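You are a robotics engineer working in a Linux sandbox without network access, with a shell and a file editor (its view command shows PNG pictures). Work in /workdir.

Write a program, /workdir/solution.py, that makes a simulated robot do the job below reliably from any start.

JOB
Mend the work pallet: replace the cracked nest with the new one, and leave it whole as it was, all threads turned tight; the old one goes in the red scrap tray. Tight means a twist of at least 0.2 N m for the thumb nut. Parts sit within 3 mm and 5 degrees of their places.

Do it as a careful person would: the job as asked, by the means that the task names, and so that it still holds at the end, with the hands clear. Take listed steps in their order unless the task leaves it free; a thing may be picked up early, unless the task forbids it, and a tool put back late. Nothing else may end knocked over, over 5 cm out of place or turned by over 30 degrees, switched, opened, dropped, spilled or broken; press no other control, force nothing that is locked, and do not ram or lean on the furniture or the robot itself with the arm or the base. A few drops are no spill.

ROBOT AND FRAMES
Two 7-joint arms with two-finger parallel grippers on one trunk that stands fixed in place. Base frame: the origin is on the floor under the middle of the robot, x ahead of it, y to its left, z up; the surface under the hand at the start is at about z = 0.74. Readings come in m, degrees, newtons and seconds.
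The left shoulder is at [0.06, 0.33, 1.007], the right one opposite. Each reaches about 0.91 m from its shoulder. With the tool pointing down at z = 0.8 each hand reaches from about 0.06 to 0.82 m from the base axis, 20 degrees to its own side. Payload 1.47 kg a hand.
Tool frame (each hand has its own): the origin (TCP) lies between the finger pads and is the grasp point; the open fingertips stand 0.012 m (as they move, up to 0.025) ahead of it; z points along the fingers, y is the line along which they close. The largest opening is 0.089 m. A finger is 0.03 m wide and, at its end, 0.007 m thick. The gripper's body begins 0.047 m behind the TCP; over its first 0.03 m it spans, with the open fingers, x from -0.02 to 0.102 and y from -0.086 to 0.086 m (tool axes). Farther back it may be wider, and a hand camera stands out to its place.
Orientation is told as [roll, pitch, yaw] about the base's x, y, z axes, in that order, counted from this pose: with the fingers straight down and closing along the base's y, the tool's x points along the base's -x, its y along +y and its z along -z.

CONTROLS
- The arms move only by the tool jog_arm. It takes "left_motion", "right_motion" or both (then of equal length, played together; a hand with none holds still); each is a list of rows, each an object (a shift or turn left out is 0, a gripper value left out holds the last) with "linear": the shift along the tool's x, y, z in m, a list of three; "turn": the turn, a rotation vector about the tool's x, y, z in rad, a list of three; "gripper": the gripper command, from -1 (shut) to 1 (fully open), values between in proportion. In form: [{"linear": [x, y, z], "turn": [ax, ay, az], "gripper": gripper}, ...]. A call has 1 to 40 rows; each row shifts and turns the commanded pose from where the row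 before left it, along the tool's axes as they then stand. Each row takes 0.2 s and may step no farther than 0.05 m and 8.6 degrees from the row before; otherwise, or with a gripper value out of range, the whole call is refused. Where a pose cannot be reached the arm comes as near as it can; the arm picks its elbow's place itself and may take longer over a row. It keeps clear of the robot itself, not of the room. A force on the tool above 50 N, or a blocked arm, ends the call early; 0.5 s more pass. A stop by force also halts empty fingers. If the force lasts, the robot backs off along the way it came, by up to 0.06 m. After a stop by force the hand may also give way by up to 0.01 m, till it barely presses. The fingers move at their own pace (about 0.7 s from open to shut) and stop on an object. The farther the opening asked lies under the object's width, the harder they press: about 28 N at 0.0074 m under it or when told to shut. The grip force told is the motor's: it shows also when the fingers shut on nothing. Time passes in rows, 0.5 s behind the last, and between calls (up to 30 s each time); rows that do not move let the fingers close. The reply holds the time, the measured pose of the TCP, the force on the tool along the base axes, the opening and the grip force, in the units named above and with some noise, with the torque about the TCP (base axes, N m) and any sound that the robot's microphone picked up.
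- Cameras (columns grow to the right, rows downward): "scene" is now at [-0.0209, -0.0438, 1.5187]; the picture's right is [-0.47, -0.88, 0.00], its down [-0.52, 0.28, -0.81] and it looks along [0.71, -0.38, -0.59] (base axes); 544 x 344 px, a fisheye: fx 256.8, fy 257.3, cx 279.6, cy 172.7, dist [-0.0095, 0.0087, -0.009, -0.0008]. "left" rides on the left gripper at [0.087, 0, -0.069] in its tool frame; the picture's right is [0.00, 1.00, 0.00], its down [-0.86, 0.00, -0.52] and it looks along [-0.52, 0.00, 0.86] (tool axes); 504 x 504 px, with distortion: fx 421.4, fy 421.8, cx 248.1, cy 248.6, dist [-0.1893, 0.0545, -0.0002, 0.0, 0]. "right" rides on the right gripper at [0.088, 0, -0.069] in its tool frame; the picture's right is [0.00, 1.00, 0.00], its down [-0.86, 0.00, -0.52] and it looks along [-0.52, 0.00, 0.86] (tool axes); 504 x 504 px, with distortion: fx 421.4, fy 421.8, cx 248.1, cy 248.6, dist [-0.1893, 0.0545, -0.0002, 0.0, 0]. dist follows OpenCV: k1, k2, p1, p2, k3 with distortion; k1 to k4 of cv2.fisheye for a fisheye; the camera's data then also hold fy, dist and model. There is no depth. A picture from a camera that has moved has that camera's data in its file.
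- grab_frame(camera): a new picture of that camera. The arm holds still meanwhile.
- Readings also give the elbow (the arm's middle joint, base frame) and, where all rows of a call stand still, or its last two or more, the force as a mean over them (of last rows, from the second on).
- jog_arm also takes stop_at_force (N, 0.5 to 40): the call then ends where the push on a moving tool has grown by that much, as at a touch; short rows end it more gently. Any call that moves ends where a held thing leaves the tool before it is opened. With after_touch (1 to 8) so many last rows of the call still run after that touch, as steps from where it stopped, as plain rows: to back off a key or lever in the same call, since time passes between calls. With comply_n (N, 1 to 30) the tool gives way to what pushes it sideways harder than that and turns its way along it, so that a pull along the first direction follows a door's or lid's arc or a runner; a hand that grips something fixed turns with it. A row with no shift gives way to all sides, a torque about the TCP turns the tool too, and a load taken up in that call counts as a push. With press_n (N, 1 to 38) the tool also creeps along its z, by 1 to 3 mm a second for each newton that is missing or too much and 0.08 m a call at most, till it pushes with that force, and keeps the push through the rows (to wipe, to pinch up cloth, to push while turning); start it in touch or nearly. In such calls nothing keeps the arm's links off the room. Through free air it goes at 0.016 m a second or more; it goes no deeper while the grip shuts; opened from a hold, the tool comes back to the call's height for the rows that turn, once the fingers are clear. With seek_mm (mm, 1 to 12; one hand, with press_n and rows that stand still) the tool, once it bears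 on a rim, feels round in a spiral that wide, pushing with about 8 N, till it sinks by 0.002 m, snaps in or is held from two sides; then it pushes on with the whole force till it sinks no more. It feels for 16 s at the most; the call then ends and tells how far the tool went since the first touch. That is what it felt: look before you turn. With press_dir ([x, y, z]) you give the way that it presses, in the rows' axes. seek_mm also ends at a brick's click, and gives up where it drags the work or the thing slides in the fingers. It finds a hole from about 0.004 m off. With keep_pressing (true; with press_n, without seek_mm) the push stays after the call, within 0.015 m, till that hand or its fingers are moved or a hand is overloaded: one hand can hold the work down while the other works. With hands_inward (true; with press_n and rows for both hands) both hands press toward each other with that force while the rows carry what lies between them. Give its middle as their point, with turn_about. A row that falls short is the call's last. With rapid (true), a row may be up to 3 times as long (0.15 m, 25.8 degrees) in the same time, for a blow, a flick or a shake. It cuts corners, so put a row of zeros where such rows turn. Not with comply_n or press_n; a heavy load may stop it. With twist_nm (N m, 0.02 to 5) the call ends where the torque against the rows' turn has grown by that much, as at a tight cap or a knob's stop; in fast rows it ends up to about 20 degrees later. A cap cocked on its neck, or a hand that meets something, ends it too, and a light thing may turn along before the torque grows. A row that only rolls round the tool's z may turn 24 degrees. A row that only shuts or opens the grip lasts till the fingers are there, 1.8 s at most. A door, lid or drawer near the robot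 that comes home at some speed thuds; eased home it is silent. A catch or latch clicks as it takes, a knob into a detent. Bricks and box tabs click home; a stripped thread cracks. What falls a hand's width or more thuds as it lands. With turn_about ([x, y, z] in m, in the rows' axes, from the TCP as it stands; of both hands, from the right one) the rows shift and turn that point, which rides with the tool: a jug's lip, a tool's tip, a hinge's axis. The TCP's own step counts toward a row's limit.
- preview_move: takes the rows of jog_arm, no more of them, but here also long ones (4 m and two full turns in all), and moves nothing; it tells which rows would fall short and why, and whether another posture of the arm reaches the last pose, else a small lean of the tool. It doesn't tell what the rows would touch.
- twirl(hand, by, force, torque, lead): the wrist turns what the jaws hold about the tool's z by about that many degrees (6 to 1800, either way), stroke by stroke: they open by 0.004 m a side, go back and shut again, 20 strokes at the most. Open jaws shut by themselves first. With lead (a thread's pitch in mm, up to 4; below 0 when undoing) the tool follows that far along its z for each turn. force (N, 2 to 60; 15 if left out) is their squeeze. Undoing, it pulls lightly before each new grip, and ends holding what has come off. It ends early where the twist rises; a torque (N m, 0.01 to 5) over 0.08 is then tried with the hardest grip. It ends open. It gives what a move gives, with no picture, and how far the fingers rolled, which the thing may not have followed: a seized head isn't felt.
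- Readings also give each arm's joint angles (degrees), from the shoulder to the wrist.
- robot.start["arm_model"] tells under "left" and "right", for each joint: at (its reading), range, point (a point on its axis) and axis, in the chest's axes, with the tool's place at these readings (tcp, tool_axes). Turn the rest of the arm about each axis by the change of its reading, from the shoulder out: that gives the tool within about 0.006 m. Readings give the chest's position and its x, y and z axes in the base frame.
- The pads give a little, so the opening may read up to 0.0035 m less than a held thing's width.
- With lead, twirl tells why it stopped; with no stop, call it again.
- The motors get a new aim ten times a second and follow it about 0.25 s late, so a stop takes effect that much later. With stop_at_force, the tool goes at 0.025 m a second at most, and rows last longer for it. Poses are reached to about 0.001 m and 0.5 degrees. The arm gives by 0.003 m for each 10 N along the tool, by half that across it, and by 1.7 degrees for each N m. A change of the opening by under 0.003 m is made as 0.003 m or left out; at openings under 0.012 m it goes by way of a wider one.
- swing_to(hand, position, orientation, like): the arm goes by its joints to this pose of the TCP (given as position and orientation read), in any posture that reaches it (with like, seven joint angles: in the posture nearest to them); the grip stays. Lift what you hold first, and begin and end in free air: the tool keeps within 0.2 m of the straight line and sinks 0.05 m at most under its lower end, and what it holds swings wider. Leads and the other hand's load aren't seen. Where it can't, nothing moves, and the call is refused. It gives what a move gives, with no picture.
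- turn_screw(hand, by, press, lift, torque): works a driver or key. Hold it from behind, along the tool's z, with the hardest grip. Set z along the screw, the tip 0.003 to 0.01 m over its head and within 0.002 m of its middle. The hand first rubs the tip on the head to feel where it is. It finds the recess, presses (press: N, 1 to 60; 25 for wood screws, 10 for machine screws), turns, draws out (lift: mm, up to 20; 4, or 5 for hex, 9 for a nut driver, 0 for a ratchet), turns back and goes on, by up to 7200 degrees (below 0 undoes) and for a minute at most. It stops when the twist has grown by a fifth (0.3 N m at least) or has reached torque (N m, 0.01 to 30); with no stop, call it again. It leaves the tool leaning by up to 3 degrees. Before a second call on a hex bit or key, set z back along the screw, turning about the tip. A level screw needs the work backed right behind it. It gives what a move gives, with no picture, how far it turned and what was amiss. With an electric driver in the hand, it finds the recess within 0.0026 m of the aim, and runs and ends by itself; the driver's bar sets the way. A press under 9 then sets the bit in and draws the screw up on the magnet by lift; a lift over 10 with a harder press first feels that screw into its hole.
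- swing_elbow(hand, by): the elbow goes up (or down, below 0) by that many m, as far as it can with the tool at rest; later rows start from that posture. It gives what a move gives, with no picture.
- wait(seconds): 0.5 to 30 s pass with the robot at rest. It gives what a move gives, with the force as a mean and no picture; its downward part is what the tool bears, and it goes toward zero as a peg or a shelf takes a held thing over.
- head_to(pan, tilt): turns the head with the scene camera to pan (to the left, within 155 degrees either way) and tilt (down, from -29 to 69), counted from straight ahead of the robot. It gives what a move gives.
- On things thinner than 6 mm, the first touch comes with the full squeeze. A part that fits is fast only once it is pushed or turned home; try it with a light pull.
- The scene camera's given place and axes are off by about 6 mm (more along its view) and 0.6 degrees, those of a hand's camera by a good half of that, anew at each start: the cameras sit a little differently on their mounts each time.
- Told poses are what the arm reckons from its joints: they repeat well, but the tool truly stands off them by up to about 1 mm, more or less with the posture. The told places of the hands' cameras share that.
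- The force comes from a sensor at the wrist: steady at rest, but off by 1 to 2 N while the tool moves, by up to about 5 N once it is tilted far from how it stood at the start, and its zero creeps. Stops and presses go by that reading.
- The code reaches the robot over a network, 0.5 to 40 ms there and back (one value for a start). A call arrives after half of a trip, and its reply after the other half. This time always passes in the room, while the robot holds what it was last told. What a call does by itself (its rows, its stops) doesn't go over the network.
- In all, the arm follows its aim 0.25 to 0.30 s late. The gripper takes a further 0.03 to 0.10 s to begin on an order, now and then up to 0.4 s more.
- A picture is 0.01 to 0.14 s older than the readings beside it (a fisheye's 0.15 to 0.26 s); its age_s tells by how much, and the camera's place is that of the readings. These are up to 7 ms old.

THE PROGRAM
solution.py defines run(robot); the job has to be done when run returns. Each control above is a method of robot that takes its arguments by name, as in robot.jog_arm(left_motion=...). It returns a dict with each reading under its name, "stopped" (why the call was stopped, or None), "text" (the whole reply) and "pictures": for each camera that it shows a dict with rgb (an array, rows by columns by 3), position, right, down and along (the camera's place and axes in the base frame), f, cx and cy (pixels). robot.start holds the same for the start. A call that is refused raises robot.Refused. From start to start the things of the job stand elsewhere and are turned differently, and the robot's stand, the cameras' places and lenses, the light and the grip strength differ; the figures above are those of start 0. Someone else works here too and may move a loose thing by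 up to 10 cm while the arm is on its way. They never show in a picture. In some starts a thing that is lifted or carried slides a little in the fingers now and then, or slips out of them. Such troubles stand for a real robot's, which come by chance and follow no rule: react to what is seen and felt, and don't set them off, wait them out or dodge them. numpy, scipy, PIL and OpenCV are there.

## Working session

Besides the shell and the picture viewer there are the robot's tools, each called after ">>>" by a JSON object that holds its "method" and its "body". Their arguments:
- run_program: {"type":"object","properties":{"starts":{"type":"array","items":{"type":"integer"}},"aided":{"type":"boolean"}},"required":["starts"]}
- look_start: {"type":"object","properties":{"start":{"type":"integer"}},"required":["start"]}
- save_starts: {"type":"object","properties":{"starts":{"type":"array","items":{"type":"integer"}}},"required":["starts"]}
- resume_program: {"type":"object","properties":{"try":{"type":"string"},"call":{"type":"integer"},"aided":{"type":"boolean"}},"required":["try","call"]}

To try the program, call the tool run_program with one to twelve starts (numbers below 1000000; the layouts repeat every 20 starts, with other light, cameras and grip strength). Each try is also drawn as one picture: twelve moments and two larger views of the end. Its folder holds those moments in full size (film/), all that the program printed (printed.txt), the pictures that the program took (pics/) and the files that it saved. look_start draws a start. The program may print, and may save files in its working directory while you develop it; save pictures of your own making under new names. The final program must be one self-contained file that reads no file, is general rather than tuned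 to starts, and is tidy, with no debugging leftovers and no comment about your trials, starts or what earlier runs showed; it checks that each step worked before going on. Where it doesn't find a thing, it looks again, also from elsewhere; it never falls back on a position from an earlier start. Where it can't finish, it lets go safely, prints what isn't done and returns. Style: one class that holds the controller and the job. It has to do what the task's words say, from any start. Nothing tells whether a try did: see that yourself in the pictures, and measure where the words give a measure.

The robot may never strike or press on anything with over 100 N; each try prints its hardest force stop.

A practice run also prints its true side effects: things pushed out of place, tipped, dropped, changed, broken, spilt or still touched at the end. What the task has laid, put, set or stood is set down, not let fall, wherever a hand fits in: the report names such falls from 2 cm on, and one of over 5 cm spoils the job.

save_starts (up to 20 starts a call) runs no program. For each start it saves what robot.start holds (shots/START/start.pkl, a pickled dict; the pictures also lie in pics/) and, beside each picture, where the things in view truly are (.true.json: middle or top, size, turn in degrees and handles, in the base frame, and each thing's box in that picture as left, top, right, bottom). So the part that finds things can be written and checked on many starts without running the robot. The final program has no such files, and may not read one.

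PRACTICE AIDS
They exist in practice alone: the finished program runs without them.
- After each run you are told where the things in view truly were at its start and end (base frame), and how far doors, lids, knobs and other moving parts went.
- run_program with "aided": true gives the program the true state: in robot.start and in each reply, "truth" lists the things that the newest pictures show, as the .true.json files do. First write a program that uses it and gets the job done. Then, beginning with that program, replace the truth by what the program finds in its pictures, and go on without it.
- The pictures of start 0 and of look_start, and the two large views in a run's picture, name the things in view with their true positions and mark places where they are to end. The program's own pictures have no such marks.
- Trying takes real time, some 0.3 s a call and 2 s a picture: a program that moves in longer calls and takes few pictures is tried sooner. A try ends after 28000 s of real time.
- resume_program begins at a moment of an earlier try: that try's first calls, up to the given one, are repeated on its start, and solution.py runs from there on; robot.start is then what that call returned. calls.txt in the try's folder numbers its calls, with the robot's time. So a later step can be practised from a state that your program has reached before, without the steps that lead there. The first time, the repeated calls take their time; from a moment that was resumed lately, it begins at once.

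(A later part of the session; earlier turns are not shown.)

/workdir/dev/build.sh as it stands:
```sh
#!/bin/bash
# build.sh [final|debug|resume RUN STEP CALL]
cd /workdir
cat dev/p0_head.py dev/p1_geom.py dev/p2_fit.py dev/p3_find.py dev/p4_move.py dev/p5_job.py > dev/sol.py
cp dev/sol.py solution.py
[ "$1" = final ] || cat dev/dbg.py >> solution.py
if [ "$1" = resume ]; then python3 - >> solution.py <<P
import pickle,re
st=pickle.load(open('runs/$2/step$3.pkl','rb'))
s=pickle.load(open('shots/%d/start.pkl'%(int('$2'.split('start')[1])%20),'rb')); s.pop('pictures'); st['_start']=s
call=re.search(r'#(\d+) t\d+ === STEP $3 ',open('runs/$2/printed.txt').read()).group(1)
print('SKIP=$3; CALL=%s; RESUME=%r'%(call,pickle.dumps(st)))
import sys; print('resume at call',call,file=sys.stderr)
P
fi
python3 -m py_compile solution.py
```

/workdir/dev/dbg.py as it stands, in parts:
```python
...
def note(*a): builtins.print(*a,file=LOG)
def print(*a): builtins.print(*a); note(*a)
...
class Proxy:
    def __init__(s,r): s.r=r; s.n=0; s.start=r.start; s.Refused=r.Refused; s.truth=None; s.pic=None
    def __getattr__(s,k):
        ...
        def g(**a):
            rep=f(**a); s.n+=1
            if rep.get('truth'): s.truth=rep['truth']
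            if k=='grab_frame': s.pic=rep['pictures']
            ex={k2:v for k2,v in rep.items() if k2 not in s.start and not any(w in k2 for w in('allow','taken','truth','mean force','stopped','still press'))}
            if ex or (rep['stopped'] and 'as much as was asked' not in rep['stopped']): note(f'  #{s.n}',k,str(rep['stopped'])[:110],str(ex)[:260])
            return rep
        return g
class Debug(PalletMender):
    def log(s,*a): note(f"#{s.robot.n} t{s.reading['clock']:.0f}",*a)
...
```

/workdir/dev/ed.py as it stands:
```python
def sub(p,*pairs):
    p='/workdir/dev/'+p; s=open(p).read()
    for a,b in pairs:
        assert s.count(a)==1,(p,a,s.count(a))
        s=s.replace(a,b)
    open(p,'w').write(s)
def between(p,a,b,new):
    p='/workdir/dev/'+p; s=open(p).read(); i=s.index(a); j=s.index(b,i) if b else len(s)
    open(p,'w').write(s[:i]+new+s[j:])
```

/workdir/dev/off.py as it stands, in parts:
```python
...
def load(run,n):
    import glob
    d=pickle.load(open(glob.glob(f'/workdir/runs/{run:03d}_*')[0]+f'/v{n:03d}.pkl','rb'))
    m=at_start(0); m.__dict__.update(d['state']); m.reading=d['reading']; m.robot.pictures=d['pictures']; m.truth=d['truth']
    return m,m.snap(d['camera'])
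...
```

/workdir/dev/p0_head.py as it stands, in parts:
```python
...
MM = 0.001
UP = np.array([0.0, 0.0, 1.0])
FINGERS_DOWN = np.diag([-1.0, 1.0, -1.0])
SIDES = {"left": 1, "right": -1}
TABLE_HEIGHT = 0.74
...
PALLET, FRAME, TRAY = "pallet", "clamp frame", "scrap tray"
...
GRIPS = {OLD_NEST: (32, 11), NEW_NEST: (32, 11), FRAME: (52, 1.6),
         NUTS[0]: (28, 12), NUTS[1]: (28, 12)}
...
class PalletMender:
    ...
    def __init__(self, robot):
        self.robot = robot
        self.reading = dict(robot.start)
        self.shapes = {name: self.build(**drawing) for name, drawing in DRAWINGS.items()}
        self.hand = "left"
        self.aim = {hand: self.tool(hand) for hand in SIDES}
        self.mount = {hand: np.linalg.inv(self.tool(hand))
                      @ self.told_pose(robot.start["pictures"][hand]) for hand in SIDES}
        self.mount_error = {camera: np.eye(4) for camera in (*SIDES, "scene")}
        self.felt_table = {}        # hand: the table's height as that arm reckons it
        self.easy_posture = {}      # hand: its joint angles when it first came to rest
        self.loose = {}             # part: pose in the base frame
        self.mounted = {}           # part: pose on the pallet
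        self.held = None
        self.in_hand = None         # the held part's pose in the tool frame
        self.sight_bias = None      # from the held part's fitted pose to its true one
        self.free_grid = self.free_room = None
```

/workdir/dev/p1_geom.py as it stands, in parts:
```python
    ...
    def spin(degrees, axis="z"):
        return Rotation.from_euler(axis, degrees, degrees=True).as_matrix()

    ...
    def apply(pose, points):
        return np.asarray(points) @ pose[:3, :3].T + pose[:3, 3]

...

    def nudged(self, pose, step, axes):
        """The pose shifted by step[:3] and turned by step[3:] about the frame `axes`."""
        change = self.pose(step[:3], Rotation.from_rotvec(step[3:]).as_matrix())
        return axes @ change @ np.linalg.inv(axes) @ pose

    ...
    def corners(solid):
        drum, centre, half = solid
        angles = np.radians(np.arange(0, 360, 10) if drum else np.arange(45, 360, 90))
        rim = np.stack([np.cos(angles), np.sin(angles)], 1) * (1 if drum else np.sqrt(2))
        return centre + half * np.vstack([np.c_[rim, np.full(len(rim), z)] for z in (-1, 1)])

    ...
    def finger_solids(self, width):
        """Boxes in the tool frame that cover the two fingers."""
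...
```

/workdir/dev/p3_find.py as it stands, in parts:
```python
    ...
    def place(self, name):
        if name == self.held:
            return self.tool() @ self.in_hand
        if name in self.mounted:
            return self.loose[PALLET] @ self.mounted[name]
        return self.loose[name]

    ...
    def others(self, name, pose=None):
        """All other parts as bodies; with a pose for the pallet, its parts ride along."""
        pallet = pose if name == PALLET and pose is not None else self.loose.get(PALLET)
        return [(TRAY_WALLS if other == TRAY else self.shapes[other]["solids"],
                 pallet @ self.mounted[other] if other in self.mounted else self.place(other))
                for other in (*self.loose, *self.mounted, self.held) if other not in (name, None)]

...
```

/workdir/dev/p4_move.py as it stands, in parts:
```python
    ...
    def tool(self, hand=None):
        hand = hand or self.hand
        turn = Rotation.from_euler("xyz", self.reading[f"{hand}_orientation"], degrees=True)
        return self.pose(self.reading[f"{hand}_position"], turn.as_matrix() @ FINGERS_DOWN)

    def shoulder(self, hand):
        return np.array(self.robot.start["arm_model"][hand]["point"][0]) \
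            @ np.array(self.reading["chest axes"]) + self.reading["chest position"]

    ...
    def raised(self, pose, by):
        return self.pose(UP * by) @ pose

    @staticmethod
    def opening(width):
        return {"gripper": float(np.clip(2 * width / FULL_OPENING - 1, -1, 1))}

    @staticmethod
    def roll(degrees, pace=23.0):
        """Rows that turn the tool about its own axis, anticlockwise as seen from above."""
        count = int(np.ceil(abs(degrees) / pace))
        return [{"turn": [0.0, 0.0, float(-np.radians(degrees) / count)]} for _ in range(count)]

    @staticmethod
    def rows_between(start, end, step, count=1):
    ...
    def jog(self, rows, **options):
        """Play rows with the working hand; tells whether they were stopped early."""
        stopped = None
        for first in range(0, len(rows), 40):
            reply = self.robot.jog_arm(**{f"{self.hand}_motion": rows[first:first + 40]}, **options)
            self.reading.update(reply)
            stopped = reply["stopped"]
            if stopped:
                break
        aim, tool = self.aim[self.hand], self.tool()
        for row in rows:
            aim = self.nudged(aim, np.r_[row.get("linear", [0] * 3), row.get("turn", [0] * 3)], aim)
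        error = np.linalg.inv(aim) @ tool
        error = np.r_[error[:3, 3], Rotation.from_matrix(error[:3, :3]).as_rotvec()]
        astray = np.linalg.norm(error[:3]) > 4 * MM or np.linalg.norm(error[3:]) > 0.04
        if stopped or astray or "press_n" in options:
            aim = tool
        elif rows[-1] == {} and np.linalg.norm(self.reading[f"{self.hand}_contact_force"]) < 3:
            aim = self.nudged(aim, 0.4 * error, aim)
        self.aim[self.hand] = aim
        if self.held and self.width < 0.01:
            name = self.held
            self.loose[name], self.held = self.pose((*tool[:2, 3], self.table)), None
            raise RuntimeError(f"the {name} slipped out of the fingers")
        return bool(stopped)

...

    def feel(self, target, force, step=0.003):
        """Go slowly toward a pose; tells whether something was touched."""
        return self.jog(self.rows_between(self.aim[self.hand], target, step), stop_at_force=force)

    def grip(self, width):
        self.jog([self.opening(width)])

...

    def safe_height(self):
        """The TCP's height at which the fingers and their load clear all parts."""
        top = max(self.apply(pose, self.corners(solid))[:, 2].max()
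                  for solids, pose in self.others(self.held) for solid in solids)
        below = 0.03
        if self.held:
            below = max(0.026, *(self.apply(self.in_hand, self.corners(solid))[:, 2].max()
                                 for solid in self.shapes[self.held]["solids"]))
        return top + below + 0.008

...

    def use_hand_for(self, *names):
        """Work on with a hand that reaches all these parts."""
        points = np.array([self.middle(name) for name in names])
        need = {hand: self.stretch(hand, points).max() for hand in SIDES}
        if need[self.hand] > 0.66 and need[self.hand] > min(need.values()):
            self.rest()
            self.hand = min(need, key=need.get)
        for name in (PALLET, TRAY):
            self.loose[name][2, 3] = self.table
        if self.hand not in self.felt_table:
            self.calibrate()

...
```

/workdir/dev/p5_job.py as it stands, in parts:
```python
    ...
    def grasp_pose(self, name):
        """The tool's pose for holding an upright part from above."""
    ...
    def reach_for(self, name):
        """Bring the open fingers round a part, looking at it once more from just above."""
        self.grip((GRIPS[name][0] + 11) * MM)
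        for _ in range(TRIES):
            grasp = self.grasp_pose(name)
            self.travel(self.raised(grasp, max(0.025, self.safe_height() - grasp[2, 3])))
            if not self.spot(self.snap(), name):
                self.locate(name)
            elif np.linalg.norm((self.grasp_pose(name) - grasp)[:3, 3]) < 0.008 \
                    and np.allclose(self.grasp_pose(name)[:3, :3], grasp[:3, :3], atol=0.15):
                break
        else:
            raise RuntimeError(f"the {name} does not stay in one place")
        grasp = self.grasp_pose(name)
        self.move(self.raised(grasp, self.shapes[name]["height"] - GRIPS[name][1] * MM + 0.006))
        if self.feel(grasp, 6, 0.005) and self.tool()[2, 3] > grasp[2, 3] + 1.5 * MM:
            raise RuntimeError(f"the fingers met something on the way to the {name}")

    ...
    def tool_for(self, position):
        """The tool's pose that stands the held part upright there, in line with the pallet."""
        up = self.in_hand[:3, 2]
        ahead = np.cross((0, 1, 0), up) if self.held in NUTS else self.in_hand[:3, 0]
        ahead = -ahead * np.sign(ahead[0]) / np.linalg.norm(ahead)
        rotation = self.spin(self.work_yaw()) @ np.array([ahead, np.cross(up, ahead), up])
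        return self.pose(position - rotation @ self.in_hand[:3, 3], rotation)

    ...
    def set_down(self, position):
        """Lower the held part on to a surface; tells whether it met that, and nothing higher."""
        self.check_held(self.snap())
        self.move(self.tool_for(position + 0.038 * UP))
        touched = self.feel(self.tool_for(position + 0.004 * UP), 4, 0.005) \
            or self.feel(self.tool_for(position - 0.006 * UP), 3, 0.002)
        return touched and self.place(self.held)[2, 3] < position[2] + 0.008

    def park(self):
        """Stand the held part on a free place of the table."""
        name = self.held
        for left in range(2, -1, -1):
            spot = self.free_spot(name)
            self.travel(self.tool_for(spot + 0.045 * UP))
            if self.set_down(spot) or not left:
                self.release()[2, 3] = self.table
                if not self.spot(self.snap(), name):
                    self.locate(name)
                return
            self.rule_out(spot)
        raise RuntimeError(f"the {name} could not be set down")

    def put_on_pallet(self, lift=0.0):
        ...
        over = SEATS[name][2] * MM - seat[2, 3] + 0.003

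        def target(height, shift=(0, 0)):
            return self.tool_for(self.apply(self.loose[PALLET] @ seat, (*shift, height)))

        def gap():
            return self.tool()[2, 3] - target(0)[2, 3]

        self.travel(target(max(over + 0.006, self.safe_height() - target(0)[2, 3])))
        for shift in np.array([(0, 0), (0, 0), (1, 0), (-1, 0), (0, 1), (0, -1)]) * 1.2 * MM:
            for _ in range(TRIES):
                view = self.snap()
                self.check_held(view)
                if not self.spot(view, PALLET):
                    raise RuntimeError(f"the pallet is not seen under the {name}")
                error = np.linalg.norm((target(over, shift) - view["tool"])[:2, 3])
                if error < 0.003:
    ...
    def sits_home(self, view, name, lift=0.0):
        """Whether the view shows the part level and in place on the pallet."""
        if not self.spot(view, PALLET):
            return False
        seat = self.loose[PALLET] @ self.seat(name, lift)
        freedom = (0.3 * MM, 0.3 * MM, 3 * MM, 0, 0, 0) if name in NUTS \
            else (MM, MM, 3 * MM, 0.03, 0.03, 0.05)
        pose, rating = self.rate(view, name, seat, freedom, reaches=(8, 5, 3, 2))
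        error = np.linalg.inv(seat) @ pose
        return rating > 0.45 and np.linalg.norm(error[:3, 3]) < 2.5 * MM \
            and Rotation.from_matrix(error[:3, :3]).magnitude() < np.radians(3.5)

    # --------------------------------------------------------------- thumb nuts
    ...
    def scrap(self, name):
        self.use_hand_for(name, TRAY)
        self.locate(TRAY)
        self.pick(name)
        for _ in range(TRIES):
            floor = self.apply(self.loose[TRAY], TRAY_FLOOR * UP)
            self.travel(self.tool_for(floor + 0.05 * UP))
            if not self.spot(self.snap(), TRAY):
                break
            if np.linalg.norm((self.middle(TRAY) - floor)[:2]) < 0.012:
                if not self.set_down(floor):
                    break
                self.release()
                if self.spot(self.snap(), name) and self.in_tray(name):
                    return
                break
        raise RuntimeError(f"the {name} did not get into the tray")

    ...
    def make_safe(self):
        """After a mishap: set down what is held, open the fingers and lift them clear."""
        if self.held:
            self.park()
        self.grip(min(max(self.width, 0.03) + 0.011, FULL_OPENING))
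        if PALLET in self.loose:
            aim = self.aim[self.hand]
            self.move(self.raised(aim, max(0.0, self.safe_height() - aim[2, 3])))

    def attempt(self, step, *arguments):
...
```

```bash
cd /workdir; grep -B4 -A6 -m1 "left the tool" runs/016_start8/log.txt | cut -c1-250; grep -B3 -A6 -m1 "left the tool" runs/016_start5/log.txt | cut -c1-250; grep -A7 -m1 "left the tool" runs/016_start11/log.txt | cut -c1-250; python3 - <<'P'
import pickle,numpy as np
for i in range(20):
    s=pickle.load(open(f'/workdir/shots/{i}/start.pkl','rb'))
    print(i,*[(np.round(s[h+'_position'],2).tolist(),np.round(s[h+'_joint angles']).astype(int).tolist()) for h in('left','right')])
P
```

```text
The first thumb nut is tight at 0.29 N m.
#261 t478 === STEP 8 screw_on ('second thumb nut',) cpu 7.0
#264 t481 spot second thumb nut True [0.89] [258.9, -15.0, 739.9][0.0, 0.0, 70.6] [([0.26, -0.015], 0.74, -69.0, 0), ([0.324, 0.066], 0.775, -101.0, 0)]
#269 t486 took second thumb nut [0.93, 0.92] [-0.2, -0.7, 37.1][180.0, -0.3, -176.7] bias [0.3, 0.0, -0.3][0.0, 0.0, 0.0] w 0.0276 28.6
  #270 jog_arm stopped in row 9 (left hand): the held thing left the tool; the commanded pose is now the measured one {}
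Mishap: the second thumb nut slipped out of the fingers.
#276 t497 spot pallet True [0.94] [337.5, 117.3, 739.9][0.0, 0.0, 73.9] [([0.339, 0.118], 0.74, -106.0, 0)]
#279 t500 spot second thumb nut False [0.0, 0.0] [311.7, 88.0, 739.9][0.0, 0.0, 0.0] [([0.325, -0.078], 0.736, 28.0, 90), ([0.324, 0.066], 0.775, -101.0, 0)]
#281 t504 spot second thumb nut True [0.0, 0.59, 0.0] [319.4, -74.6, 739.9][0.0, 0.0, 0.0] [([0.325, -0.078], 0.736, 28.0, 90), ([0.324, 0.066], 0.775, -101.0, 0)]
#283 t505 spot second thumb nut True [0.61, 0.58] [320.3, -80.2, 739.9][0.0, 0.0, 0.0] [([0.325, -0.078], 0.736, 28.0, 90), ([0.324, 0.066], 0.775, -101.0, 0)]
#285 t508 spot second thumb nut False [0.36, 0.42] [320.3, -80.2, 739.9][0.0, 0.0, 0.0] [([0.325, -0.078], 0.736, 28.0, 90), ([0.324, 0.066], 0.775, -101.0, 0)]
#273 t511 === STEP 8 screw_on ('second thumb nut',) cpu 7.5
#276 t515 spot second thumb nut True [0.91] [416.6, 152.4, 740.8][0.0, 0.0, 63.4] [([0.415, 0.153], 0.74, -85.0, 0), ([0.481, -0.033], 0.775, -104.0, 0)]
#281 t520 took second thumb nut [0.91, 0.93] [-0.6, -1.0, 37.0][180.0, -0.1, -171.4] bias [0.1, 0.0, -0.1][0.0, 0.0, 0.0] w 0.0277 28.2
  #282 jog_arm stopped in row 4 (left hand): the held thing left the tool; the commanded pose is now the measured one {}
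Mishap: the second thumb nut slipped out of the fingers.
#288 t530 spot pallet True [0.94] [498.5, 17.8, 740.8][0.0, 0.0, 72.1] [([0.497, 0.018], 0.74, -108.0, 0)]
#291 t534 spot second thumb nut True [0.27, 0.94] [417.2, 152.3, 740.8][0.0, 0.0, 0.0] [([0.416, 0.153], 0.74, -94.0, 0), ([0.481, -0.033], 0.775, -104.0, 0)]
#293 t535 spot second thumb nut True [0.94] [417.2, 152.2, 740.8][0.0, 0.0, 0.0] [([0.416, 0.153], 0.74, -94.0, 0), ([0.481, -0.033], 0.775, -104.0, 0)]
#298 t540 took second thumb nut [0.89, 0.89] [-0.9, -1.1, 37.3][-179.9, 0.3, -108.2] bias [-0.1, -0.3, 0.3][0.0, 0.0, 0.0] w 0.0274 28.2
#300 t542 held second thumb nut [0.92] [-1.5, -1.1, 37.7][-179.5, 0.4, -108.2] [([0.513, 0.068], 0.807, -94.0, 0), ([0.481, -0.033], 0.775, -104.0, 0)]
  #163 jog_arm stopped in row 9 (left hand): the held thing left the tool; the commanded pose is now the measured one {}
Mishap: the left hand did not get to [ 0.372 -0.026  0.825].
Mishap: the clamp frame slipped out of the fingers.
#170 t337 spot pallet True [0.97] [372.5, -26.1, 740.0][0.0, 0.0, 60.1] [([0.372, -0.025], 0.74, -120.0, 0)]
#173 t340 spot clamp frame False [0.06, 0.5, 0.19, 0.49, 0.34] [366.8, 217.5, 740.0][0.0, 0.0, 0.0] [([0.365, 0.125], 0.74, -117.0, 0)]
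#175 t342 spot clamp frame True [0.09, 1.0, 0.48, 0.21, 0.22] [365.5, 123.7, 740.0][0.0, 0.0, 63.2] [([0.365, 0.125], 0.74, -117.0, 0)]
#177 t344 spot clamp frame True [1.0] [365.9, 123.7, 740.0][0.0, 0.0, 63.1] [([0.365, 0.125], 0.74, -117.0, 0)]
#179 t347 spot clamp frame True [0.89] [365.5, 123.8, 740.0][0.0, 0.0, 63.1] [([0.365, 0.125], 0.74, -117.0, 0)]
0 ([0.37, 0.12, 1.09], [60, -21, -21, 116, -8, 83, -139]) ([0.37, -0.14, 1.08], [60, -25, -22, 120, -9, 84, -139])
1 ([0.37, 0.12, 1.07], [61, -22, -22, 120, -8, 81, -138]) ([0.42, -0.19, 1.02], [81, -29, -49, 124, -22, 76, -139])
2 ([0.39, 0.24, 1.09], [44, -28, -22, 121, -10, 86, -155]) ([0.45, -0.09, 0.99], [25, -3, 6, 116, 0, 67, -149])
3 ([0.44, 0.14, 0.99], [40, -9, -12, 122, -2, 66, -151]) ([0.41, -0.22, 1.04], [78, -37, -46, 125, -26, 83, -138])
4 ([0.44, 0.32, 1.02], [66, -33, -52, 125, -26, 78, -155]) ([0.52, -0.03, 1.01], [6, 17, 31, 92, -9, 74, -141])
5 ([0.46, 0.27, 1.01], [83, -34, -61, 123, -30, 77, -145]) ([0.37, -0.13, 1.07], [61, -24, -23, 121, -9, 82, -138])
6 ([0.43, 0.18, 1.05], [39, -16, -15, 120, -4, 76, -154]) ([0.43, -0.16, 0.99], [83, -21, -52, 125, -18, 69, -141])
7 ([0.38, 0.09, 1.09], [42, -14, -4, 112, -1, 82, -142]) ([0.46, -0.36, 1.05], [-60, -24, 46, 119, 17, 78, 160])
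8 ([0.38, 0.27, 1.09], [59, -38, -33, 123, -19, 90, -148]) ([0.45, -0.09, 1.04], [26, -4, 5, 110, 0, 74, -149])
9 ([0.45, 0.12, 1.0], [41, -7, -12, 119, -2, 67, -150]) ([0.42, -0.21, 1.06], [80, -33, -46, 121, -23, 83, -139])
10 ([0.49, 0.2, 0.98], [36, -6, -19, 120, -2, 65, -161]) ([0.43, -0.17, 1.02], [83, -24, -51, 123, -19, 74, -140])
11 ([0.45, 0.12, 1.03], [52, -9, -22, 116, -3, 72, -149]) ([0.48, -0.26, 1.02], [95, -39, -67, 117, -36, 82, -141])
12 ([0.4, 0.22, 1.09], [36, -24, -15, 120, -6, 83, -157]) ([0.45, -0.11, 1.03], [34, -6, -5, 113, 0, 73, -150])
13 ([0.55, 0.34, 1.02], [103, -43, -80, 104, -42, 86, -150]) ([0.44, -0.14, 1.03], [83, -17, -50, 117, -14, 75, -142])
14 ([0.43, 0.18, 1.0], [39, -16, -15, 127, -4, 69, -154]) ([0.55, -0.26, 0.99], [-67, 28, 88, 107, -29, 74, -150])
15 ([0.36, 0.15, 1.09], [61, -27, -23, 120, -10, 85, -139]) ([0.37, -0.12, 1.07], [62, -22, -23, 120, -8, 81, -138])
16 ([0.4, 0.35, 1.05], [66, -47, -48, 127, -33, 89, -151]) ([0.45, -0.11, 0.99], [32, -6, -3, 119, 0, 66, -151])
17 ([0.42, 0.19, 1.06], [39, -18, -15, 118, -4, 79, -154]) ([0.37, -0.14, 1.09], [59, -25, -21, 119, -9, 84, -139])
18 ([0.42, 0.5, 1.08], [-73, -21, 40, 114, 14, 83, 143]) ([0.46, -0.02, 1.07], [27, 5, 11, 94, -1, 81, -142])
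19 ([0.42, 0.2, 1.08], [38, -19, -14, 116, -5, 82, -155]) ([0.44, -0.14, 1.03], [83, -17, -51, 118, -13, 74, -142])
```

```bash
cd /workdir && python3 - <<'P'
import sys; sys.path.insert(0,'dev')
from ed import *
sub('p0_head.py',('''        self.easy_posture = {}      # hand: its joint angles when it first came to rest
''','''        self.resting = set()        # the hands that stand aside
'''))
between('p4_move.py','    def safe_height','    def use_hand_for','''    def load_corners(self):
        """The corners of the fingertips and of what they hold, in the tool frame."""
        points = [self.corners(solid) for solid in self.finger_solids(self.width)[:2]]
        if self.held:
            points += [self.apply(self.in_hand, self.corners(solid))
                       for solid in self.shapes[self.held]["solids"]]
        return np.vstack(points)

    def clear_of_parts(self, tool, within=1.0):
        """The tool's pose, raised till the fingers and their load are above all parts that near."""
        load = self.apply(tool, self.load_corners())
        top = self.table + 0.004
        for solids, pose in self.others(self.held):
            for solid in solids:
                points = self.apply(pose, self.corners(solid))
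                if ((points[:, :2] @ COMPASS).min(0) - (load[:, :2] @ COMPASS).max(0)).max() < within:
                    top = max(top, points[:, 2].max())
        return self.raised(tool, max(0.0, top + 0.008 - load[:, 2].min()))

    def travel(self, target):
        """Go up, over the parts and down; a load is kept as low as its way allows."""
        front = self.loose[PALLET][0, 3]
        if self.hand in self.resting:
            self.resting.remove(self.hand)
            self.swing(self.hand, np.array([front - 0.03, np.clip(target[1, 3], -0.3, 0.3), self.table + 0.2]))
        start = self.aim[self.hand]
        if np.linalg.norm((target - start)[:2, 3]) < 0.01 and np.allclose(
                target[:3, :3], start[:3, :3], atol=0.15):
            return self.move(target)
        if self.held:
            ends = [self.raised(pose, self.table - pose[2, 3]) for pose in (start, target)]
            way = [self.clear_of_parts(pose, 0.025) for pose in self.poses_between(*ends, 0.015)]
            way = [self.raised(way[0], max(0.0, start[2, 3] - way[0][2, 3])), *way[1:]]
        else:
            way = [self.clear_of_parts(start), self.clear_of_parts(target)]
            near, far = sorted(way, key=lambda pose: pose[0, 3])
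            if far[0, 3] > max(near[0, 3], front) + 0.12:       # enter the far side from the front
                way.insert(1, self.pose((near[0, 3] + 0.06, *far[1:3, 3]), near[:3, :3]))
        path = [start, *way, target]
        self.move(*[pose for before, pose in zip(path, path[1:]) if not np.allclose(before, pose)])

    def swing(self, hand, position):
        """Go there by the joints, into the posture with the elbow upright."""
        side, heading = SIDES[hand], self.heading(position - self.shoulder(hand))
        self.reading.update(self.robot.swing_to(
            hand=hand, position=position.tolist(), orientation=[0, 0, heading + 35 * side],
            like=[-side * heading, 0, 0, 120, 0, 60, -145]))
        self.aim[hand] = self.tool(hand)

    def rest(self):
        """Take both hands up and out to their own sides, clear of the head camera's view."""
        for hand in sorted(set(SIDES) - self.resting):
            start = self.aim[hand]
            up = self.raised(start, max(0.0, self.table + 0.16 - start[2, 3]))
            out = self.pose((0.34, 0.42 * SIDES[hand], 1.05), self.spin(30 * SIDES[hand]) @ FINGERS_DOWN)
            self.robot.jog_arm(**{f"{hand}_motion": self.rows_between(start, up, 0.04)
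                                  + self.rows_between(up, out, 0.04)})
            self.swing(hand, out[:3, 3])
            self.resting.add(hand)

''')
between('p4_move.py','    @staticmethod\n    def rows_between','    def jog','''    def poses_between(self, start, end, step):
        shift = end[:3, 3] - start[:3, 3]
        turn = Rotation.from_matrix(start[:3, :3].T @ end[:3, :3]).as_rotvec()
        count = int(np.ceil(max(1, np.linalg.norm(shift) / step, np.linalg.norm(turn) / 0.145)))
        return [self.pose(start[:3, 3] + part * shift,
                          start[:3, :3] @ Rotation.from_rotvec(part * turn).as_matrix())
                for part in np.linspace(0, 1, count + 1)]

    def rows_between(self, start, end, step):
        poses = self.poses_between(start, end, step)
        changes = [self.difference(before, after) for before, after in zip(poses, poses[1:])]
        return [{"linear": change[:3].tolist(), "turn": change[3:].tolist()} for change in changes]

''')
sub('p1_geom.py',('''    def nudged(''','''    @staticmethod
    def difference(first, second):
        """The shift and the turn from one pose to another, in the first one's axes."""
        change = np.linalg.inv(first) @ second
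        return np.r_[change[:3, 3], Rotation.from_matrix(change[:3, :3]).as_rotvec()]

    def close(self, first, second, distance, degrees):
        change = self.difference(first, second)
        return np.linalg.norm(change[:3]) < distance and np.linalg.norm(change[3:]) < np.radians(degrees)

    def nudged('''))
between('p4_move.py','        error = np.linalg.inv(aim) @ tool\n','    def feel','''        if stopped or "press_n" in options or not self.close(aim, tool, 4 * MM, 2.3):
            aim = tool
        elif rows[-1] == {} and np.linalg.norm(self.reading[f"{self.hand}_contact_force"]) < 3:
            aim = self.nudged(aim, 0.4 * self.difference(aim, tool), aim)
        self.aim[self.hand] = aim
        if self.held and (self.width < 0.008 or "left the tool" in (stopped or "")):
            self.lose_held()
        return bool(stopped)

    def lose_held(self):
        name, pose = self.held, self.place(self.held)
        self.held, self.loose[name] = None, self.raised(pose, self.table - pose[2, 3])
        self.grip((GRIPS[name][0] + 11) * MM)
        raise RuntimeError(f"the {name} slipped out of the fingers")

    def move(self, *path, step=0.04):
        """Go through free air along straight lines and come to rest."""
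        rows = []
        for start, end in zip((self.aim[self.hand], *path), path):
            rows += self.rows_between(start, end, min(step, 0.016) if self.held else step)
        if self.jog(rows + [{}]) or not self.close(path[-1], self.tool(), 6 * MM, 3.5):
            raise RuntimeError(f"the {self.hand} hand did not get to {path[-1][:3, 3].round(3)}")

''')
sub('p0_head.py',('SIDES = {','COMPASS = np.array([[np.cos(angle), np.sin(angle)] for angle in np.arange(24) * np.pi / 12]).T\nSIDES = {'))
sub('p5_job.py',
('self.travel(self.raised(grasp, max(0.025, self.safe_height() - grasp[2, 3])))','self.travel(self.clear_of_parts(self.raised(grasp, 0.025)))'),
('self.travel(target(max(over + 0.006, self.safe_height() - target(0)[2, 3])))','self.travel(self.clear_of_parts(target(over + 0.006), 0.025))'),
('''            aim = self.aim[self.hand]
            self.move(self.raised(aim, max(0.0, self.safe_height() - aim[2, 3])))
''','''            self.move(self.clear_of_parts(self.aim[self.hand]))
'''),
('''        self.move(self.tool_for(position + 0.038 * UP))
''','''        self.move(self.clear_of_parts(self.tool_for(position), 0.025))
'''),
('self.travel(self.tool_for(spot + 0.045 * UP))','self.travel(self.clear_of_parts(self.tool_for(spot), 0.025))'),
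('self.travel(self.tool_for(floor + 0.05 * UP))','self.travel(self.tool_for(floor + 0.035 * UP))'),
('''        error = np.linalg.inv(seat) @ pose
        return rating > 0.45 and np.linalg.norm(error[:3, 3]) < 2.5 * MM \\
            and Rotation.from_matrix(error[:3, :3]).magnitude() < np.radians(3.5)
''','''        return rating > 0.45 and self.close(seat, pose, 2.5 * MM, 3.5)
'''),
('''            elif np.linalg.norm((self.grasp_pose(name) - grasp)[:3, 3]) < 0.008 \\
                    and np.allclose(self.grasp_pose(name)[:3, :3], grasp[:3, :3], atol=0.15):
''','''            elif self.close(grasp, self.grasp_pose(name), 0.008, 9):
'''))
sub('dbg.py',("""            if rep.get('truth'): s.truth=rep['truth']
""","""            if rep.get('truth'):
                s.truth=rep['truth']
                for o in s.truth:
                    if 'centre' in o and any(w in o['name'] for w in('number','tray','leaflet')):
                        now=np.r_[np.array(o['centre'][:2])*1000,o['yaw']]; old=s.seen.setdefault(o['name'],now)
                        if np.abs(now-old).max()>1.5: note(f'  #{s.n} MOVED',o['name'],np.round(now-old),len(a.get('left_motion',a.get('right_motion',[]))),[x for x in a if 'motion' not in x]); s.seen[o['name']]=now
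"""),("s.pic=None","s.pic=None; s.seen={}"))
P
dev/build.sh debug
```

```text
(no output)
```

>>> {"method": "run_program", "body": {"starts": [7,12,15,16,17,18,19,26], "aided": true}}

```text
start 7: the program ran to its end; ended at 700 s after 360 calls; force stops 0; side effects: none; picture: runs/017_start7/film.png
truly, at the start (base frame, m): number four pallet middle [0.365, -0.091, 0.763], turned -84.0 degrees; new nest middle [0.463, 0.08, 0.755], turned 160.0 degrees; clamp frame middle [0.365, -0.091, 0.77], turned -84.0 degrees; thumb nut middle [0.359, -0.038, 0.787], turned -84.0 degrees; thumb nut middle [0.371, -0.145, 0.787], turned -84.0 degrees; cracked nest middle [0.365, -0.091, 0.775], turned -84.0 degrees; red scrap tray top [0.46, -0.28, 0.744], turned -90.0 degrees; red scrap tray middle [0.46, -0.28, 0.755], turned -90.0 degrees; pallet leaflet middle [0.677, -0.024, 0.873], turned -101.0 degrees
truly, at the end (base frame, m): number four pallet middle [0.374, -0.082, 0.763], turned -85.0 degrees; new nest middle [0.374, -0.082, 0.775], turned 95.0 degrees; clamp frame middle [0.374, -0.081, 0.77], turned -85.0 degrees; thumb nut middle [0.37, -0.028, 0.787], turned -74.0 degrees; thumb nut middle [0.379, -0.135, 0.787], turned 86.0 degrees; cracked nest middle [0.463, -0.279, 0.759], turned -81.0 degrees; red scrap tray top [0.46, -0.28, 0.744], turned -90.0 degrees; red scrap tray middle [0.46, -0.28, 0.755], turned -90.0 degrees
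Mishap: the fingers met something on the way to the clamp frame.
The first thumb nut is tight at 0.32 N m.
The second thumb nut is tight at 0.32 N m.
The pallet is mended.

start 12: the program ran to its end; ended at 636 s after 337 calls; force stops 0; side effects: none; picture: runs/017_start12/film.png
truly, at the start (base frame, m): number four pallet middle [0.463, 0.13, 0.763], turned -76.0 degrees; new nest middle [0.44, -0.02, 0.755], turned -58.0 degrees; clamp frame middle [0.463, 0.13, 0.77], turned -76.0 degrees; thumb nut middle [0.45, 0.183, 0.787], turned -76.0 degrees; thumb nut middle [0.475, 0.078, 0.787], turned -76.0 degrees; cracked nest middle [0.463, 0.13, 0.775], turned -76.0 degrees; red scrap tray top [0.499, -0.173, 0.744], turned 85.0 degrees; red scrap tray middle [0.499, -0.173, 0.755], turned 85.0 degrees; pallet leaflet middle [0.771, -0.018, 0.873], turned -97.0 degrees
truly, at the end (base frame, m): number four pallet middle [0.455, 0.131, 0.763], turned -88.0 degrees; new nest middle [0.455, 0.13, 0.775], turned -88.0 degrees; clamp frame middle [0.455, 0.13, 0.77], turned -88.0 degrees; thumb nut middle [0.453, 0.185, 0.787], turned -70.0 degrees; thumb nut middle [0.457, 0.077, 0.787], turned -87.0 degrees; cracked nest middle [0.499, -0.172, 0.759], turned -77.0 degrees; red scrap tray top [0.499, -0.173, 0.744], turned 85.0 degrees; red scrap tray middle [0.499, -0.173, 0.755], turned 85.0 degrees
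The first thumb nut is tight at 0.32 N m.
The second thumb nut is tight at 0.33 N m.
The pallet is mended.

start 15: the program ran to its end; ended at 693 s after 364 calls; force stops 0; side effects: none; picture: runs/017_start15/film.png
truly, at the start (base frame, m): number four pallet middle [0.433, -0.006, 0.763], turned -133.0 degrees; new nest middle [0.349, 0.223, 0.755], turned -100.0 degrees; clamp frame middle [0.433, -0.006, 0.77], turned -133.0 degrees; thumb nut middle [0.469, 0.034, 0.787], turned -133.0 degrees; thumb nut middle [0.396, -0.046, 0.787], turned -133.0 degrees; cracked nest middle [0.433, -0.006, 0.775], turned -133.0 degrees; red scrap tray top [0.46, -0.23, 0.744], turned -90.0 degrees; red scrap tray middle [0.46, -0.23, 0.755], turned -90.0 degrees; pallet leaflet middle [0.703, 0.127, 0.873], turned -76.0 degrees
truly, at the end (base frame, m): number four pallet middle [0.423, -0.004, 0.763], turned -140.0 degrees; new nest middle [0.423, -0.005, 0.775], turned -140.0 degrees; clamp frame middle [0.422, -0.005, 0.77], turned -140.0 degrees; thumb nut middle [0.464, 0.031, 0.787], turned -127.0 degrees; thumb nut middle [0.382, -0.039, 0.787], turned -134.0 degrees; cracked nest middle [0.46, -0.231, 0.759], turned 50.0 degrees; red scrap tray top [0.46, -0.23, 0.744], turned -90.0 degrees; red scrap tray middle [0.46, -0.23, 0.755], turned -90.0 degrees
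Mishap: the right hand did not get to [0.348 0.222 0.819].
The first thumb nut is tight at 0.30 N m.
The second thumb nut is tight at 0.28 N m.
The pallet is mended.

start 16: the program ran to its end; ended at 662 s after 336 calls; force stops 0; side effects: none; picture: runs/017_start16/film.png
truly, at the start (base frame, m): number four pallet middle [0.335, 0.12, 0.763], turned -104.0 degrees; new nest middle [0.459, 0.073, 0.755], turned -176.0 degrees; clamp frame middle [0.335, 0.12, 0.77], turned -104.0 degrees; thumb nut middle [0.348, 0.172, 0.787], turned -104.0 degrees; thumb nut middle [0.322, 0.068, 0.787], turned -104.0 degrees; cracked nest middle [0.335, 0.12, 0.775], turned -104.0 degrees; red scrap tray top [0.46, -0.13, 0.744], turned -90.0 degrees; red scrap tray middle [0.46, -0.13, 0.755], turned -90.0 degrees; pallet leaflet middle [0.698, 0.062, 0.873], turned -94.0 degrees
truly, at the end (base frame, m): number four pallet middle [0.294, 0.151, 0.763], turned -163.0 degrees; new nest middle [0.294, 0.15, 0.775], turned -163.0 degrees; clamp frame middle [0.295, 0.15, 0.77], turned -163.0 degrees; thumb nut middle [0.346, 0.166, 0.787], turned -119.0 degrees; thumb nut middle [0.243, 0.135, 0.787], turned -82.0 degrees; cracked nest middle [0.462, -0.131, 0.759], turned -155.0 degrees; red scrap tray top [0.46, -0.13, 0.744], turned -90.0 degrees; red scrap tray middle [0.46, -0.13, 0.755], turned -90.0 degrees
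The first thumb nut is tight at 0.33 N m.
The second thumb nut is tight at 0.29 N m.
The pallet is mended.

start 17: the program ran to its end; ended at 711 s after 386 calls; force stops 0; side effects: none; picture: runs/017_start17/film.png
truly, at the start (base frame, m): number four pallet middle [0.392, -0.003, 0.763], turned -84.0 degrees; new nest middle [0.457, 0.15, 0.755], turned 62.0 degrees; clamp frame middle [0.392, -0.003, 0.77], turned -84.0 degrees; thumb nut middle [0.386, 0.05, 0.787], turned -84.0 degrees; thumb nut middle [0.397, -0.057, 0.787], turned -84.0 degrees; cracked nest middle [0.392, -0.003, 0.775], turned -84.0 degrees; red scrap tray top [0.46, -0.23, 0.744], turned -90.0 degrees; red scrap tray middle [0.46, -0.23, 0.755], turned -90.0 degrees; pallet leaflet middle [0.694, 0.047, 0.873], turned -85.0 degrees
truly, at the end (base frame, m): number four pallet middle [0.389, -0.008, 0.763], turned -100.0 degrees; new nest middle [0.389, -0.008, 0.775], turned 81.0 degrees; clamp frame middle [0.389, -0.008, 0.77], turned -99.0 degrees; thumb nut middle [0.398, 0.045, 0.787], turned -83.0 degrees; thumb nut middle [0.38, -0.061, 0.787], turned 93.0 degrees; cracked nest middle [0.461, -0.231, 0.759], turned -85.0 degrees; red scrap tray top [0.46, -0.23, 0.744], turned -90.0 degrees; red scrap tray middle [0.46, -0.23, 0.755], turned -90.0 degrees
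The first thumb nut is tight at 0.31 N m.
The second thumb nut is tight at 0.26 N m.
The pallet is mended.

start 18: the program ran to its end; ended at 657 s after 337 calls; force stops 0; side effects: none; picture: runs/017_start18/film.png
truly, at the start (base frame, m): number four pallet middle [0.429, 0.196, 0.763], turned -109.0 degrees; new nest middle [0.553, 0.351, 0.755], turned 86.0 degrees; clamp frame middle [0.429, 0.196, 0.77], turned -109.0 degrees; thumb nut middle [0.447, 0.247, 0.787], turned -109.0 degrees; thumb nut middle [0.411, 0.145, 0.787], turned -109.0 degrees; cracked nest middle [0.429, 0.196, 0.775], turned -109.0 degrees; red scrap tray top [0.525, -0.006, 0.744], turned -86.0 degrees; red scrap tray middle [0.525, -0.006, 0.755], turned -86.0 degrees; pallet leaflet middle [0.77, 0.09, 0.873], turned -78.0 degrees
truly, at the end (base frame, m): number four pallet middle [0.436, 0.188, 0.763], turned -122.0 degrees; new nest middle [0.436, 0.187, 0.775], turned 58.0 degrees; clamp frame middle [0.435, 0.188, 0.77], turned -123.0 degrees; thumb nut middle [0.465, 0.233, 0.787], turned -103.0 degrees; thumb nut middle [0.407, 0.142, 0.787], turned -117.0 degrees; cracked nest middle [0.526, -0.006, 0.759], turned -108.0 degrees; red scrap tray top [0.525, -0.006, 0.744], turned -86.0 degrees
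The first thumb nut is tight at 0.30 N m.
The second thumb nut is tight at 0.32 N m.
The pallet is mended.

start 19: the program ran to its end; ended at 314 s after 155 calls; force stops 0; side effects: p4 nest worn is still touched; picture: runs/017_start19/film.png
truly, at the start (base frame, m): number four pallet middle [0.34, 0.043, 0.763], turned -127.0 degrees; new nest middle [0.482, 0.188, 0.755], turned -108.0 degrees; clamp frame middle [0.34, 0.043, 0.77], turned -127.0 degrees; thumb nut middle [0.373, 0.086, 0.787], turned -127.0 degrees; thumb nut middle [0.308, 0.0, 0.787], turned -127.0 degrees; cracked nest middle [0.34, 0.043, 0.775], turned -127.0 degrees; red scrap tray top [0.46, -0.18, 0.744], turned -90.0 degrees; red scrap tray middle [0.46, -0.18, 0.755], turned -90.0 degrees; pallet leaflet middle [0.645, 0.093, 0.873], turned -92.0 degrees
truly, at the end (base frame, m): number four pallet middle [0.34, 0.044, 0.763], turned -126.0 degrees; new nest middle [0.482, 0.188, 0.755], turned -108.0 degrees; clamp frame middle [0.29, -0.158, 0.745], turned -127.0 degrees; thumb nut middle [0.314, 0.189, 0.752], turned -90.0 degrees; thumb nut middle [0.258, 0.129, 0.752], turned -95.0 degrees; cracked nest middle [0.366, -0.008, 0.792], turned -87.0 degrees; red scrap tray top [0.46, -0.18, 0.744], turned -90.0 degrees; red scrap tray middle [0.46, -0.18, 0.755], turned -90.0 degrees; pallet leaflet middle [0.645, 0.093, 0.873], turned -92.0 degrees
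Mishap: the right hand did not get to [ 0.461 -0.178  0.815].
Mishap: the right hand did not get to [ 0.249 -0.072  0.794].
Mishap: the right hand did not get to [ 0.249 -0.072  0.794].
Mishap: the right hand did not get to [ 0.249 -0.072  0.794].
Mishap: the right hand did not get to [ 0.249 -0.072  0.794].
Mishap: the right hand did not get to [ 0.249 -0.072  0.794].
Not done: put the cracked nest in the scrap tray; fit the new nest; fit the clamp frame; screw the first thumb nut tight; screw the second thumb nut tight; check the pallet

start 26: the program ran to its end; ended at 660 s after 340 calls; force stops 0; side effects: none; picture: runs/017_start26/film.png
truly, at the start (base frame, m): number four pallet middle [0.357, 0.031, 0.763], turned -100.0 degrees; new nest middle [0.508, 0.116, 0.755], turned 143.0 degrees; clamp frame middle [0.357, 0.031, 0.77], turned -100.0 degrees; thumb nut middle [0.367, 0.084, 0.787], turned -100.0 degrees; thumb nut middle [0.348, -0.022, 0.787], turned -100.0 degrees; cracked nest middle [0.357, 0.031, 0.775], turned -100.0 degrees; red scrap tray top [0.46, -0.23, 0.744], turned -90.0 degrees; red scrap tray middle [0.46, -0.23, 0.755], turned -90.0 degrees; pallet leaflet middle [0.714, 0.098, 0.873], turned -95.0 degrees
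truly, at the end (base frame, m): number four pallet middle [0.366, 0.028, 0.763], turned -107.0 degrees; new nest middle [0.366, 0.027, 0.775], turned 73.0 degrees; clamp frame middle [0.366, 0.027, 0.77], turned -107.0 degrees; thumb nut middle [0.382, 0.079, 0.787], turned -85.0 degrees; thumb nut middle [0.35, -0.024, 0.787], turned -119.0 degrees; cracked nest middle [0.463, -0.231, 0.759], turned -100.0 degrees; red scrap tray top [0.46, -0.23, 0.744], turned -90.0 degrees; red scrap tray middle [0.46, -0.23, 0.755], turned -90.0 degrees
The first thumb nut is tight at 0.33 N m.
The second thumb nut is tight at 0.30 N m.
The pallet is mended.
```

```bash
cd /workdir; for d in runs/017_*; do echo == $d; grep -hE "^  #|STEP [1278]" $d/log.txt | grep -v "torque grew" | sed 's/number four pallet//; s/ t[0-9]* === / /; s/ take_off.*//; s/ screw_on.*//; s/MOVED//' | cut -c1-170 | tr -s ' ' | tr '\n' ';' ; echo; done
```

```text
== runs/017_start12
#23 STEP 1; #33 [-2. 2. -1.] 21 [];#64 STEP 2; #73 [ 0. -2. 0.] 19 []; #154 [-2. -1. 0.] 6 ['stop_at_force'];#173 STEP 7; #197 [-3. 2. -2.] 21 []; #198 [3. 0. 1.] 21 []; #199 [-3. 0. -2.] 21 []; #200 [3. 0. 1.] 21 []; #201 [-2. 0. -2.] 21 []; #202 [3. 1. 2.] 21 []; #203 [-2. -1. -2.] 21 []; #204 [2. 1. 1.] 21 []; #211 [-1. 1. -2.] 26 ['twist_nm']; #213 [2. 0. 1.] 26 ['twist_nm']; #215 [-2. 0. -1.] 26 ['twist_nm']; #258 [ 1. -1. -2.] 1 ['press_n', 'keep_pressing'];#261 STEP 8; #285 [-3. -1. 2.] 21 []; #286 [ 2. 2. -2.] 21 []; #287 [-3. -2. 1.] 21 []; #288 [ 3. 1. -2.] 21 []; #289 [-4. -1. 1.] 21 []; #290 [ 2. 2. -2.] 21 []; #291 [-3. -2. 1.] 21 []; #292 [ 2. 1. -2.] 21 []; #299 [-2. -1. 1.] 26 ['twist_nm']; #301 [ 2. 1. -2.] 26 ['twist_nm']; #303 [-1. -2. 1.] 26 ['twist_nm'];
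== runs/017_start15
#23 STEP 1;#64 STEP 2; #74 [-2. 0. 1.] 21 []; #77 [ 2. -1. -1.] 21 []; #78 [-1. 1. 2.] 21 []; #79 [ 1. -2. -1.] 21 []; #80 [-1. 2. 1.] 21 []; #81 [ 1. -3. 0.] 21 []; #82 [0. 2. 1.] 21 []; #83 [ 0. -2. -1.] 21 []; #147 [-1. 2. 1.] 1 []; #162 jog_arm None {'right hand out of reach, approached as far as the arm can': 'row 7 (row 7: joint 7 at its end (1 is at the shoulder); short by 0.0 m and 8.0 degrees; #165 jog_arm None {'right hand out of reach, approached as far as the arm can': 'row 2 (row 2: joint 7 at its end (1 is at the shoulder); short by 0.018 m and 0.0 degre;#200 STEP 7; #213 [-2. -2. 0.] 5 ['stop_at_force']; #251 [-2. -1. -2.] 1 [];#280 STEP 8; #303 [-5. -3. 0.] 21 []; #304 [ 4. 5. -2.] 21 []; #305 [-5. -4. 0.] 21 []; #306 [ 4. 5. -1.] 21 []; #307 [-6. -4. 0.] 21 []; #308 [ 5. 5. -2.] 21 []; #309 [-6. -3. 0.] 21 []; #310 [ 5. 4. -2.] 21 []; #319 [-2. -1. 0.] 26 ['twist_nm']; #321 [2. 2. 0.] 26 ['twist_nm'];
== runs/017_start16
#23 STEP 1;#65 STEP 2; #75 [ 2. -1. 0.] 21 []; #76 [-2. 1. 2.] 21 []; #77 [ 3. -1. -1.] 21 []; #78 [-2. 0. 2.] 21 []; #79 [ 2. -1. -1.] 21 []; #80 [-1. 2. 1.] 21 []; #81 [ 2. -1. -1.] 21 []; #82 [-2. 1. 3.] 21 []; #83 [ 4. -2. -2.] 21 []; #84 [-3. 1. 4.] 21 []; #85 [ 6. -2. -2.] 21 []; #86 [-6. 3. 4.] 21 []; #87 [ 31. 103. 170.] 21 []; #88 [ -82. -66. -238.] 21 []; #102 [ 2. -7. 9.] 4 [];#182 STEP 7; #211 [2. 0. 0.] 21 []; #216 [ 0. -1. -2.] 21 []; #225 [2. 0. 0.] 26 ['twist_nm']; #227 [-2. 0. -1.] 26 ['twist_nm']; #229 [ 3. -1. 1.] 26 ['twist_nm']; #249 [ 0. -2. 0.] 1 ['press_n', 'keep_pressing'];#255 STEP 8; #278 [-2. 0. 0.] 21 []; #279 [ 4. 1. -1.] 21 []; #280 [-6. 0. 0.] 21 []; #281 [ 6. 1. -2.] 21 []; #282 [-7. 0. 1.] 21 []; #283 [ 7. 1. -2.] 21 []; #284 [-7. 0. 0.] 21 []; #285 [ 7. 1. -2.] 21 []; #292 [-2. -1. 0.]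 26 ['twist_nm']; #322 [ 0. 2. -1.] 1 ['press_n', 'keep_pressing'];
== runs/017_start17
#23 STEP 1;#65 STEP 2; #74 [-2. -1. -1.] 19 [];#193 STEP 7; #217 [-4. -3. -2.] 21 []; #218 [5. 3. 1.] 21 []; #219 [-4. -3. -3.] 21 []; #220 [5. 3. 2.] 21 []; #221 [-3. -3. -4.] 21 []; #222 [5. 4. 2.] 21 []; #223 [-4. -4. -3.] 21 []; #224 [6. 4. 2.] 21 []; #225 [-4. -4. -4.] 21 []; #261 [ 2. 1. -1.] 1 ['press_n', 'keep_pressing'];#267 STEP 8; #291 [-2. -6. 0.] 21 []; #292 [ 2. 4. -2.] 21 []; #293 [-2. -3. 1.] 21 []; #294 [0. 3. 0.] 21 []; #305 [ 0. -2. -1.] 10 []; #306 [-2. -3. 1.] 26 ['twist_nm']; #308 [ 1. 3. -1.] 26 ['twist_nm']; #331 [-1. 1. -2.] 1 ['press_n', 'keep_pressing'];
== runs/017_start18
#23 STEP 1;#64 STEP 2; #76 [ 0. -2. 0.] 21 [];#180 STEP 7; #206 [2. 0. 0.] 21 []; #207 [-2. -1. -2.] 21 []; #208 [4. 1. 1.] 21 []; #209 [-4. -2. -3.] 21 []; #210 [7. 0. 1.] 21 []; #211 [-5. -1. -5.] 21 []; #218 [2. 1. 0.] 26 ['twist_nm']; #249 [ 1. -2. -1.] 1 ['press_n', 'keep_pressing']; #252 [ 2. -1. -2.] 1 ['press_n', 'keep_pressing'];#262 STEP 8; #286 [-1. -2. 0.] 21 []; #318 [ 1. 0. -2.] 1 ['press_n', 'keep_pressing'];
== runs/017_start19
#23 STEP 1;#64 STEP 2; #74 [0. 2. 0.] 21 []; #150 jog_arm None {'right hand out of reach, approached as far as the arm can': 'row 8 (row 8: joint 7 at its end (1 is at the shoulder); short by 0.003 m and 2.0 degre; #151 jog_arm None {'right hand out of reach, approached as far as the arm can': 'row 1 (row 1: joint 7 at its end (1 is at the shoulder); short by 0.01 m and 4.0 degree; #152 jog_arm None {'right hand out of reach, approached as far as the arm can': 'row 1 (row 1: joint 7 at its end (1 is at the shoulder); short by 0.01 m and 4.0 degree; #153 jog_arm None {'right hand out of reach, approached as far as the arm can': 'row 1 (row 1: joint 7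 at its end (1 is at the shoulder); short by 0.01 m and 4.0 degree; #154 jog_arm None {'right hand out of reach, approached as far as the arm can': 'row 1 (row 1: joint 7 at its end (1 is at the shoulder); short by 0.01 m and 4.0 degree; #155 jog_arm None {'right hand out of reach, approached as far as the arm can': 'row 1 (row 1: joint 7 at its end (1 is at the shoulder); short by 0.01 m and 4.0 degree;
== runs/017_start26
#23 STEP 1;#64 STEP 2; #72 [2. 0. 0.] 6 ['press_n']; #189 [ 2. -1. -1.] 15 ['stop_at_force'];#192 STEP 7; #218 [2. 0. 1.] 21 []; #231 [-1. -2. 0.] 12 []; #257 [ 3. 1. -2.] 1 ['press_n', 'keep_pressing']; #260 [ 2. 1. -1.] 1 ['press_n', 'keep_pressing'];#263 STEP 8; #286 [ 1. -2. -1.] 10 []; #288 [-1. -2. 0.] 21 []; #289 [0. 2. 0.] 21 []; #302 [ 0. -2. -1.] 10 []; #326 [-1. 2. -2.] 1 ['press_n', 'keep_pressing'];
== runs/017_start7
#23 STEP 1; #35 [-1. 2. 0.] 21 []; #36 [ 2. -3. 1.] 21 []; #37 [-2. 4. 0.] 21 []; #38 [ 1. -4. 1.] 21 []; #39 [-1. 3. 0.] 21 []; #40 [ 0. -3. 1.] 21 []; #41 [0. 2. 0.] 21 [];#65 STEP 2;#210 STEP 7; #224 [1. 3. 1.] 11 ['press_n']; #234 [0. 2. 0.] 13 ['press_n', 'twist_nm']; #236 [ 0. -2. -1.] 21 []; #237 [2. 1. 1.] 21 []; #240 [-1. -1. -2.] 21 []; #241 [2. 2. 1.] 21 []; #242 [-1. -2. -1.] 21 []; #249 [2. 1. 1.] 26 ['twist_nm']; #251 [-2. -1. -1.] 26 ['twist_nm']; #253 [2. 2. 0.] 26 ['twist_nm']; #276 [2. 1. 0.] 1 ['press_n', 'keep_pressing']; #277 [ 2. 0. -2.] 1 ['press_n', 'keep_pressing'];#280 STEP 8; #293 [0. 2. 1.] 11 ['press_n']; #336 [ 1. 0. -2.] 1 ['press_n', 'keep_pressing'];
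```

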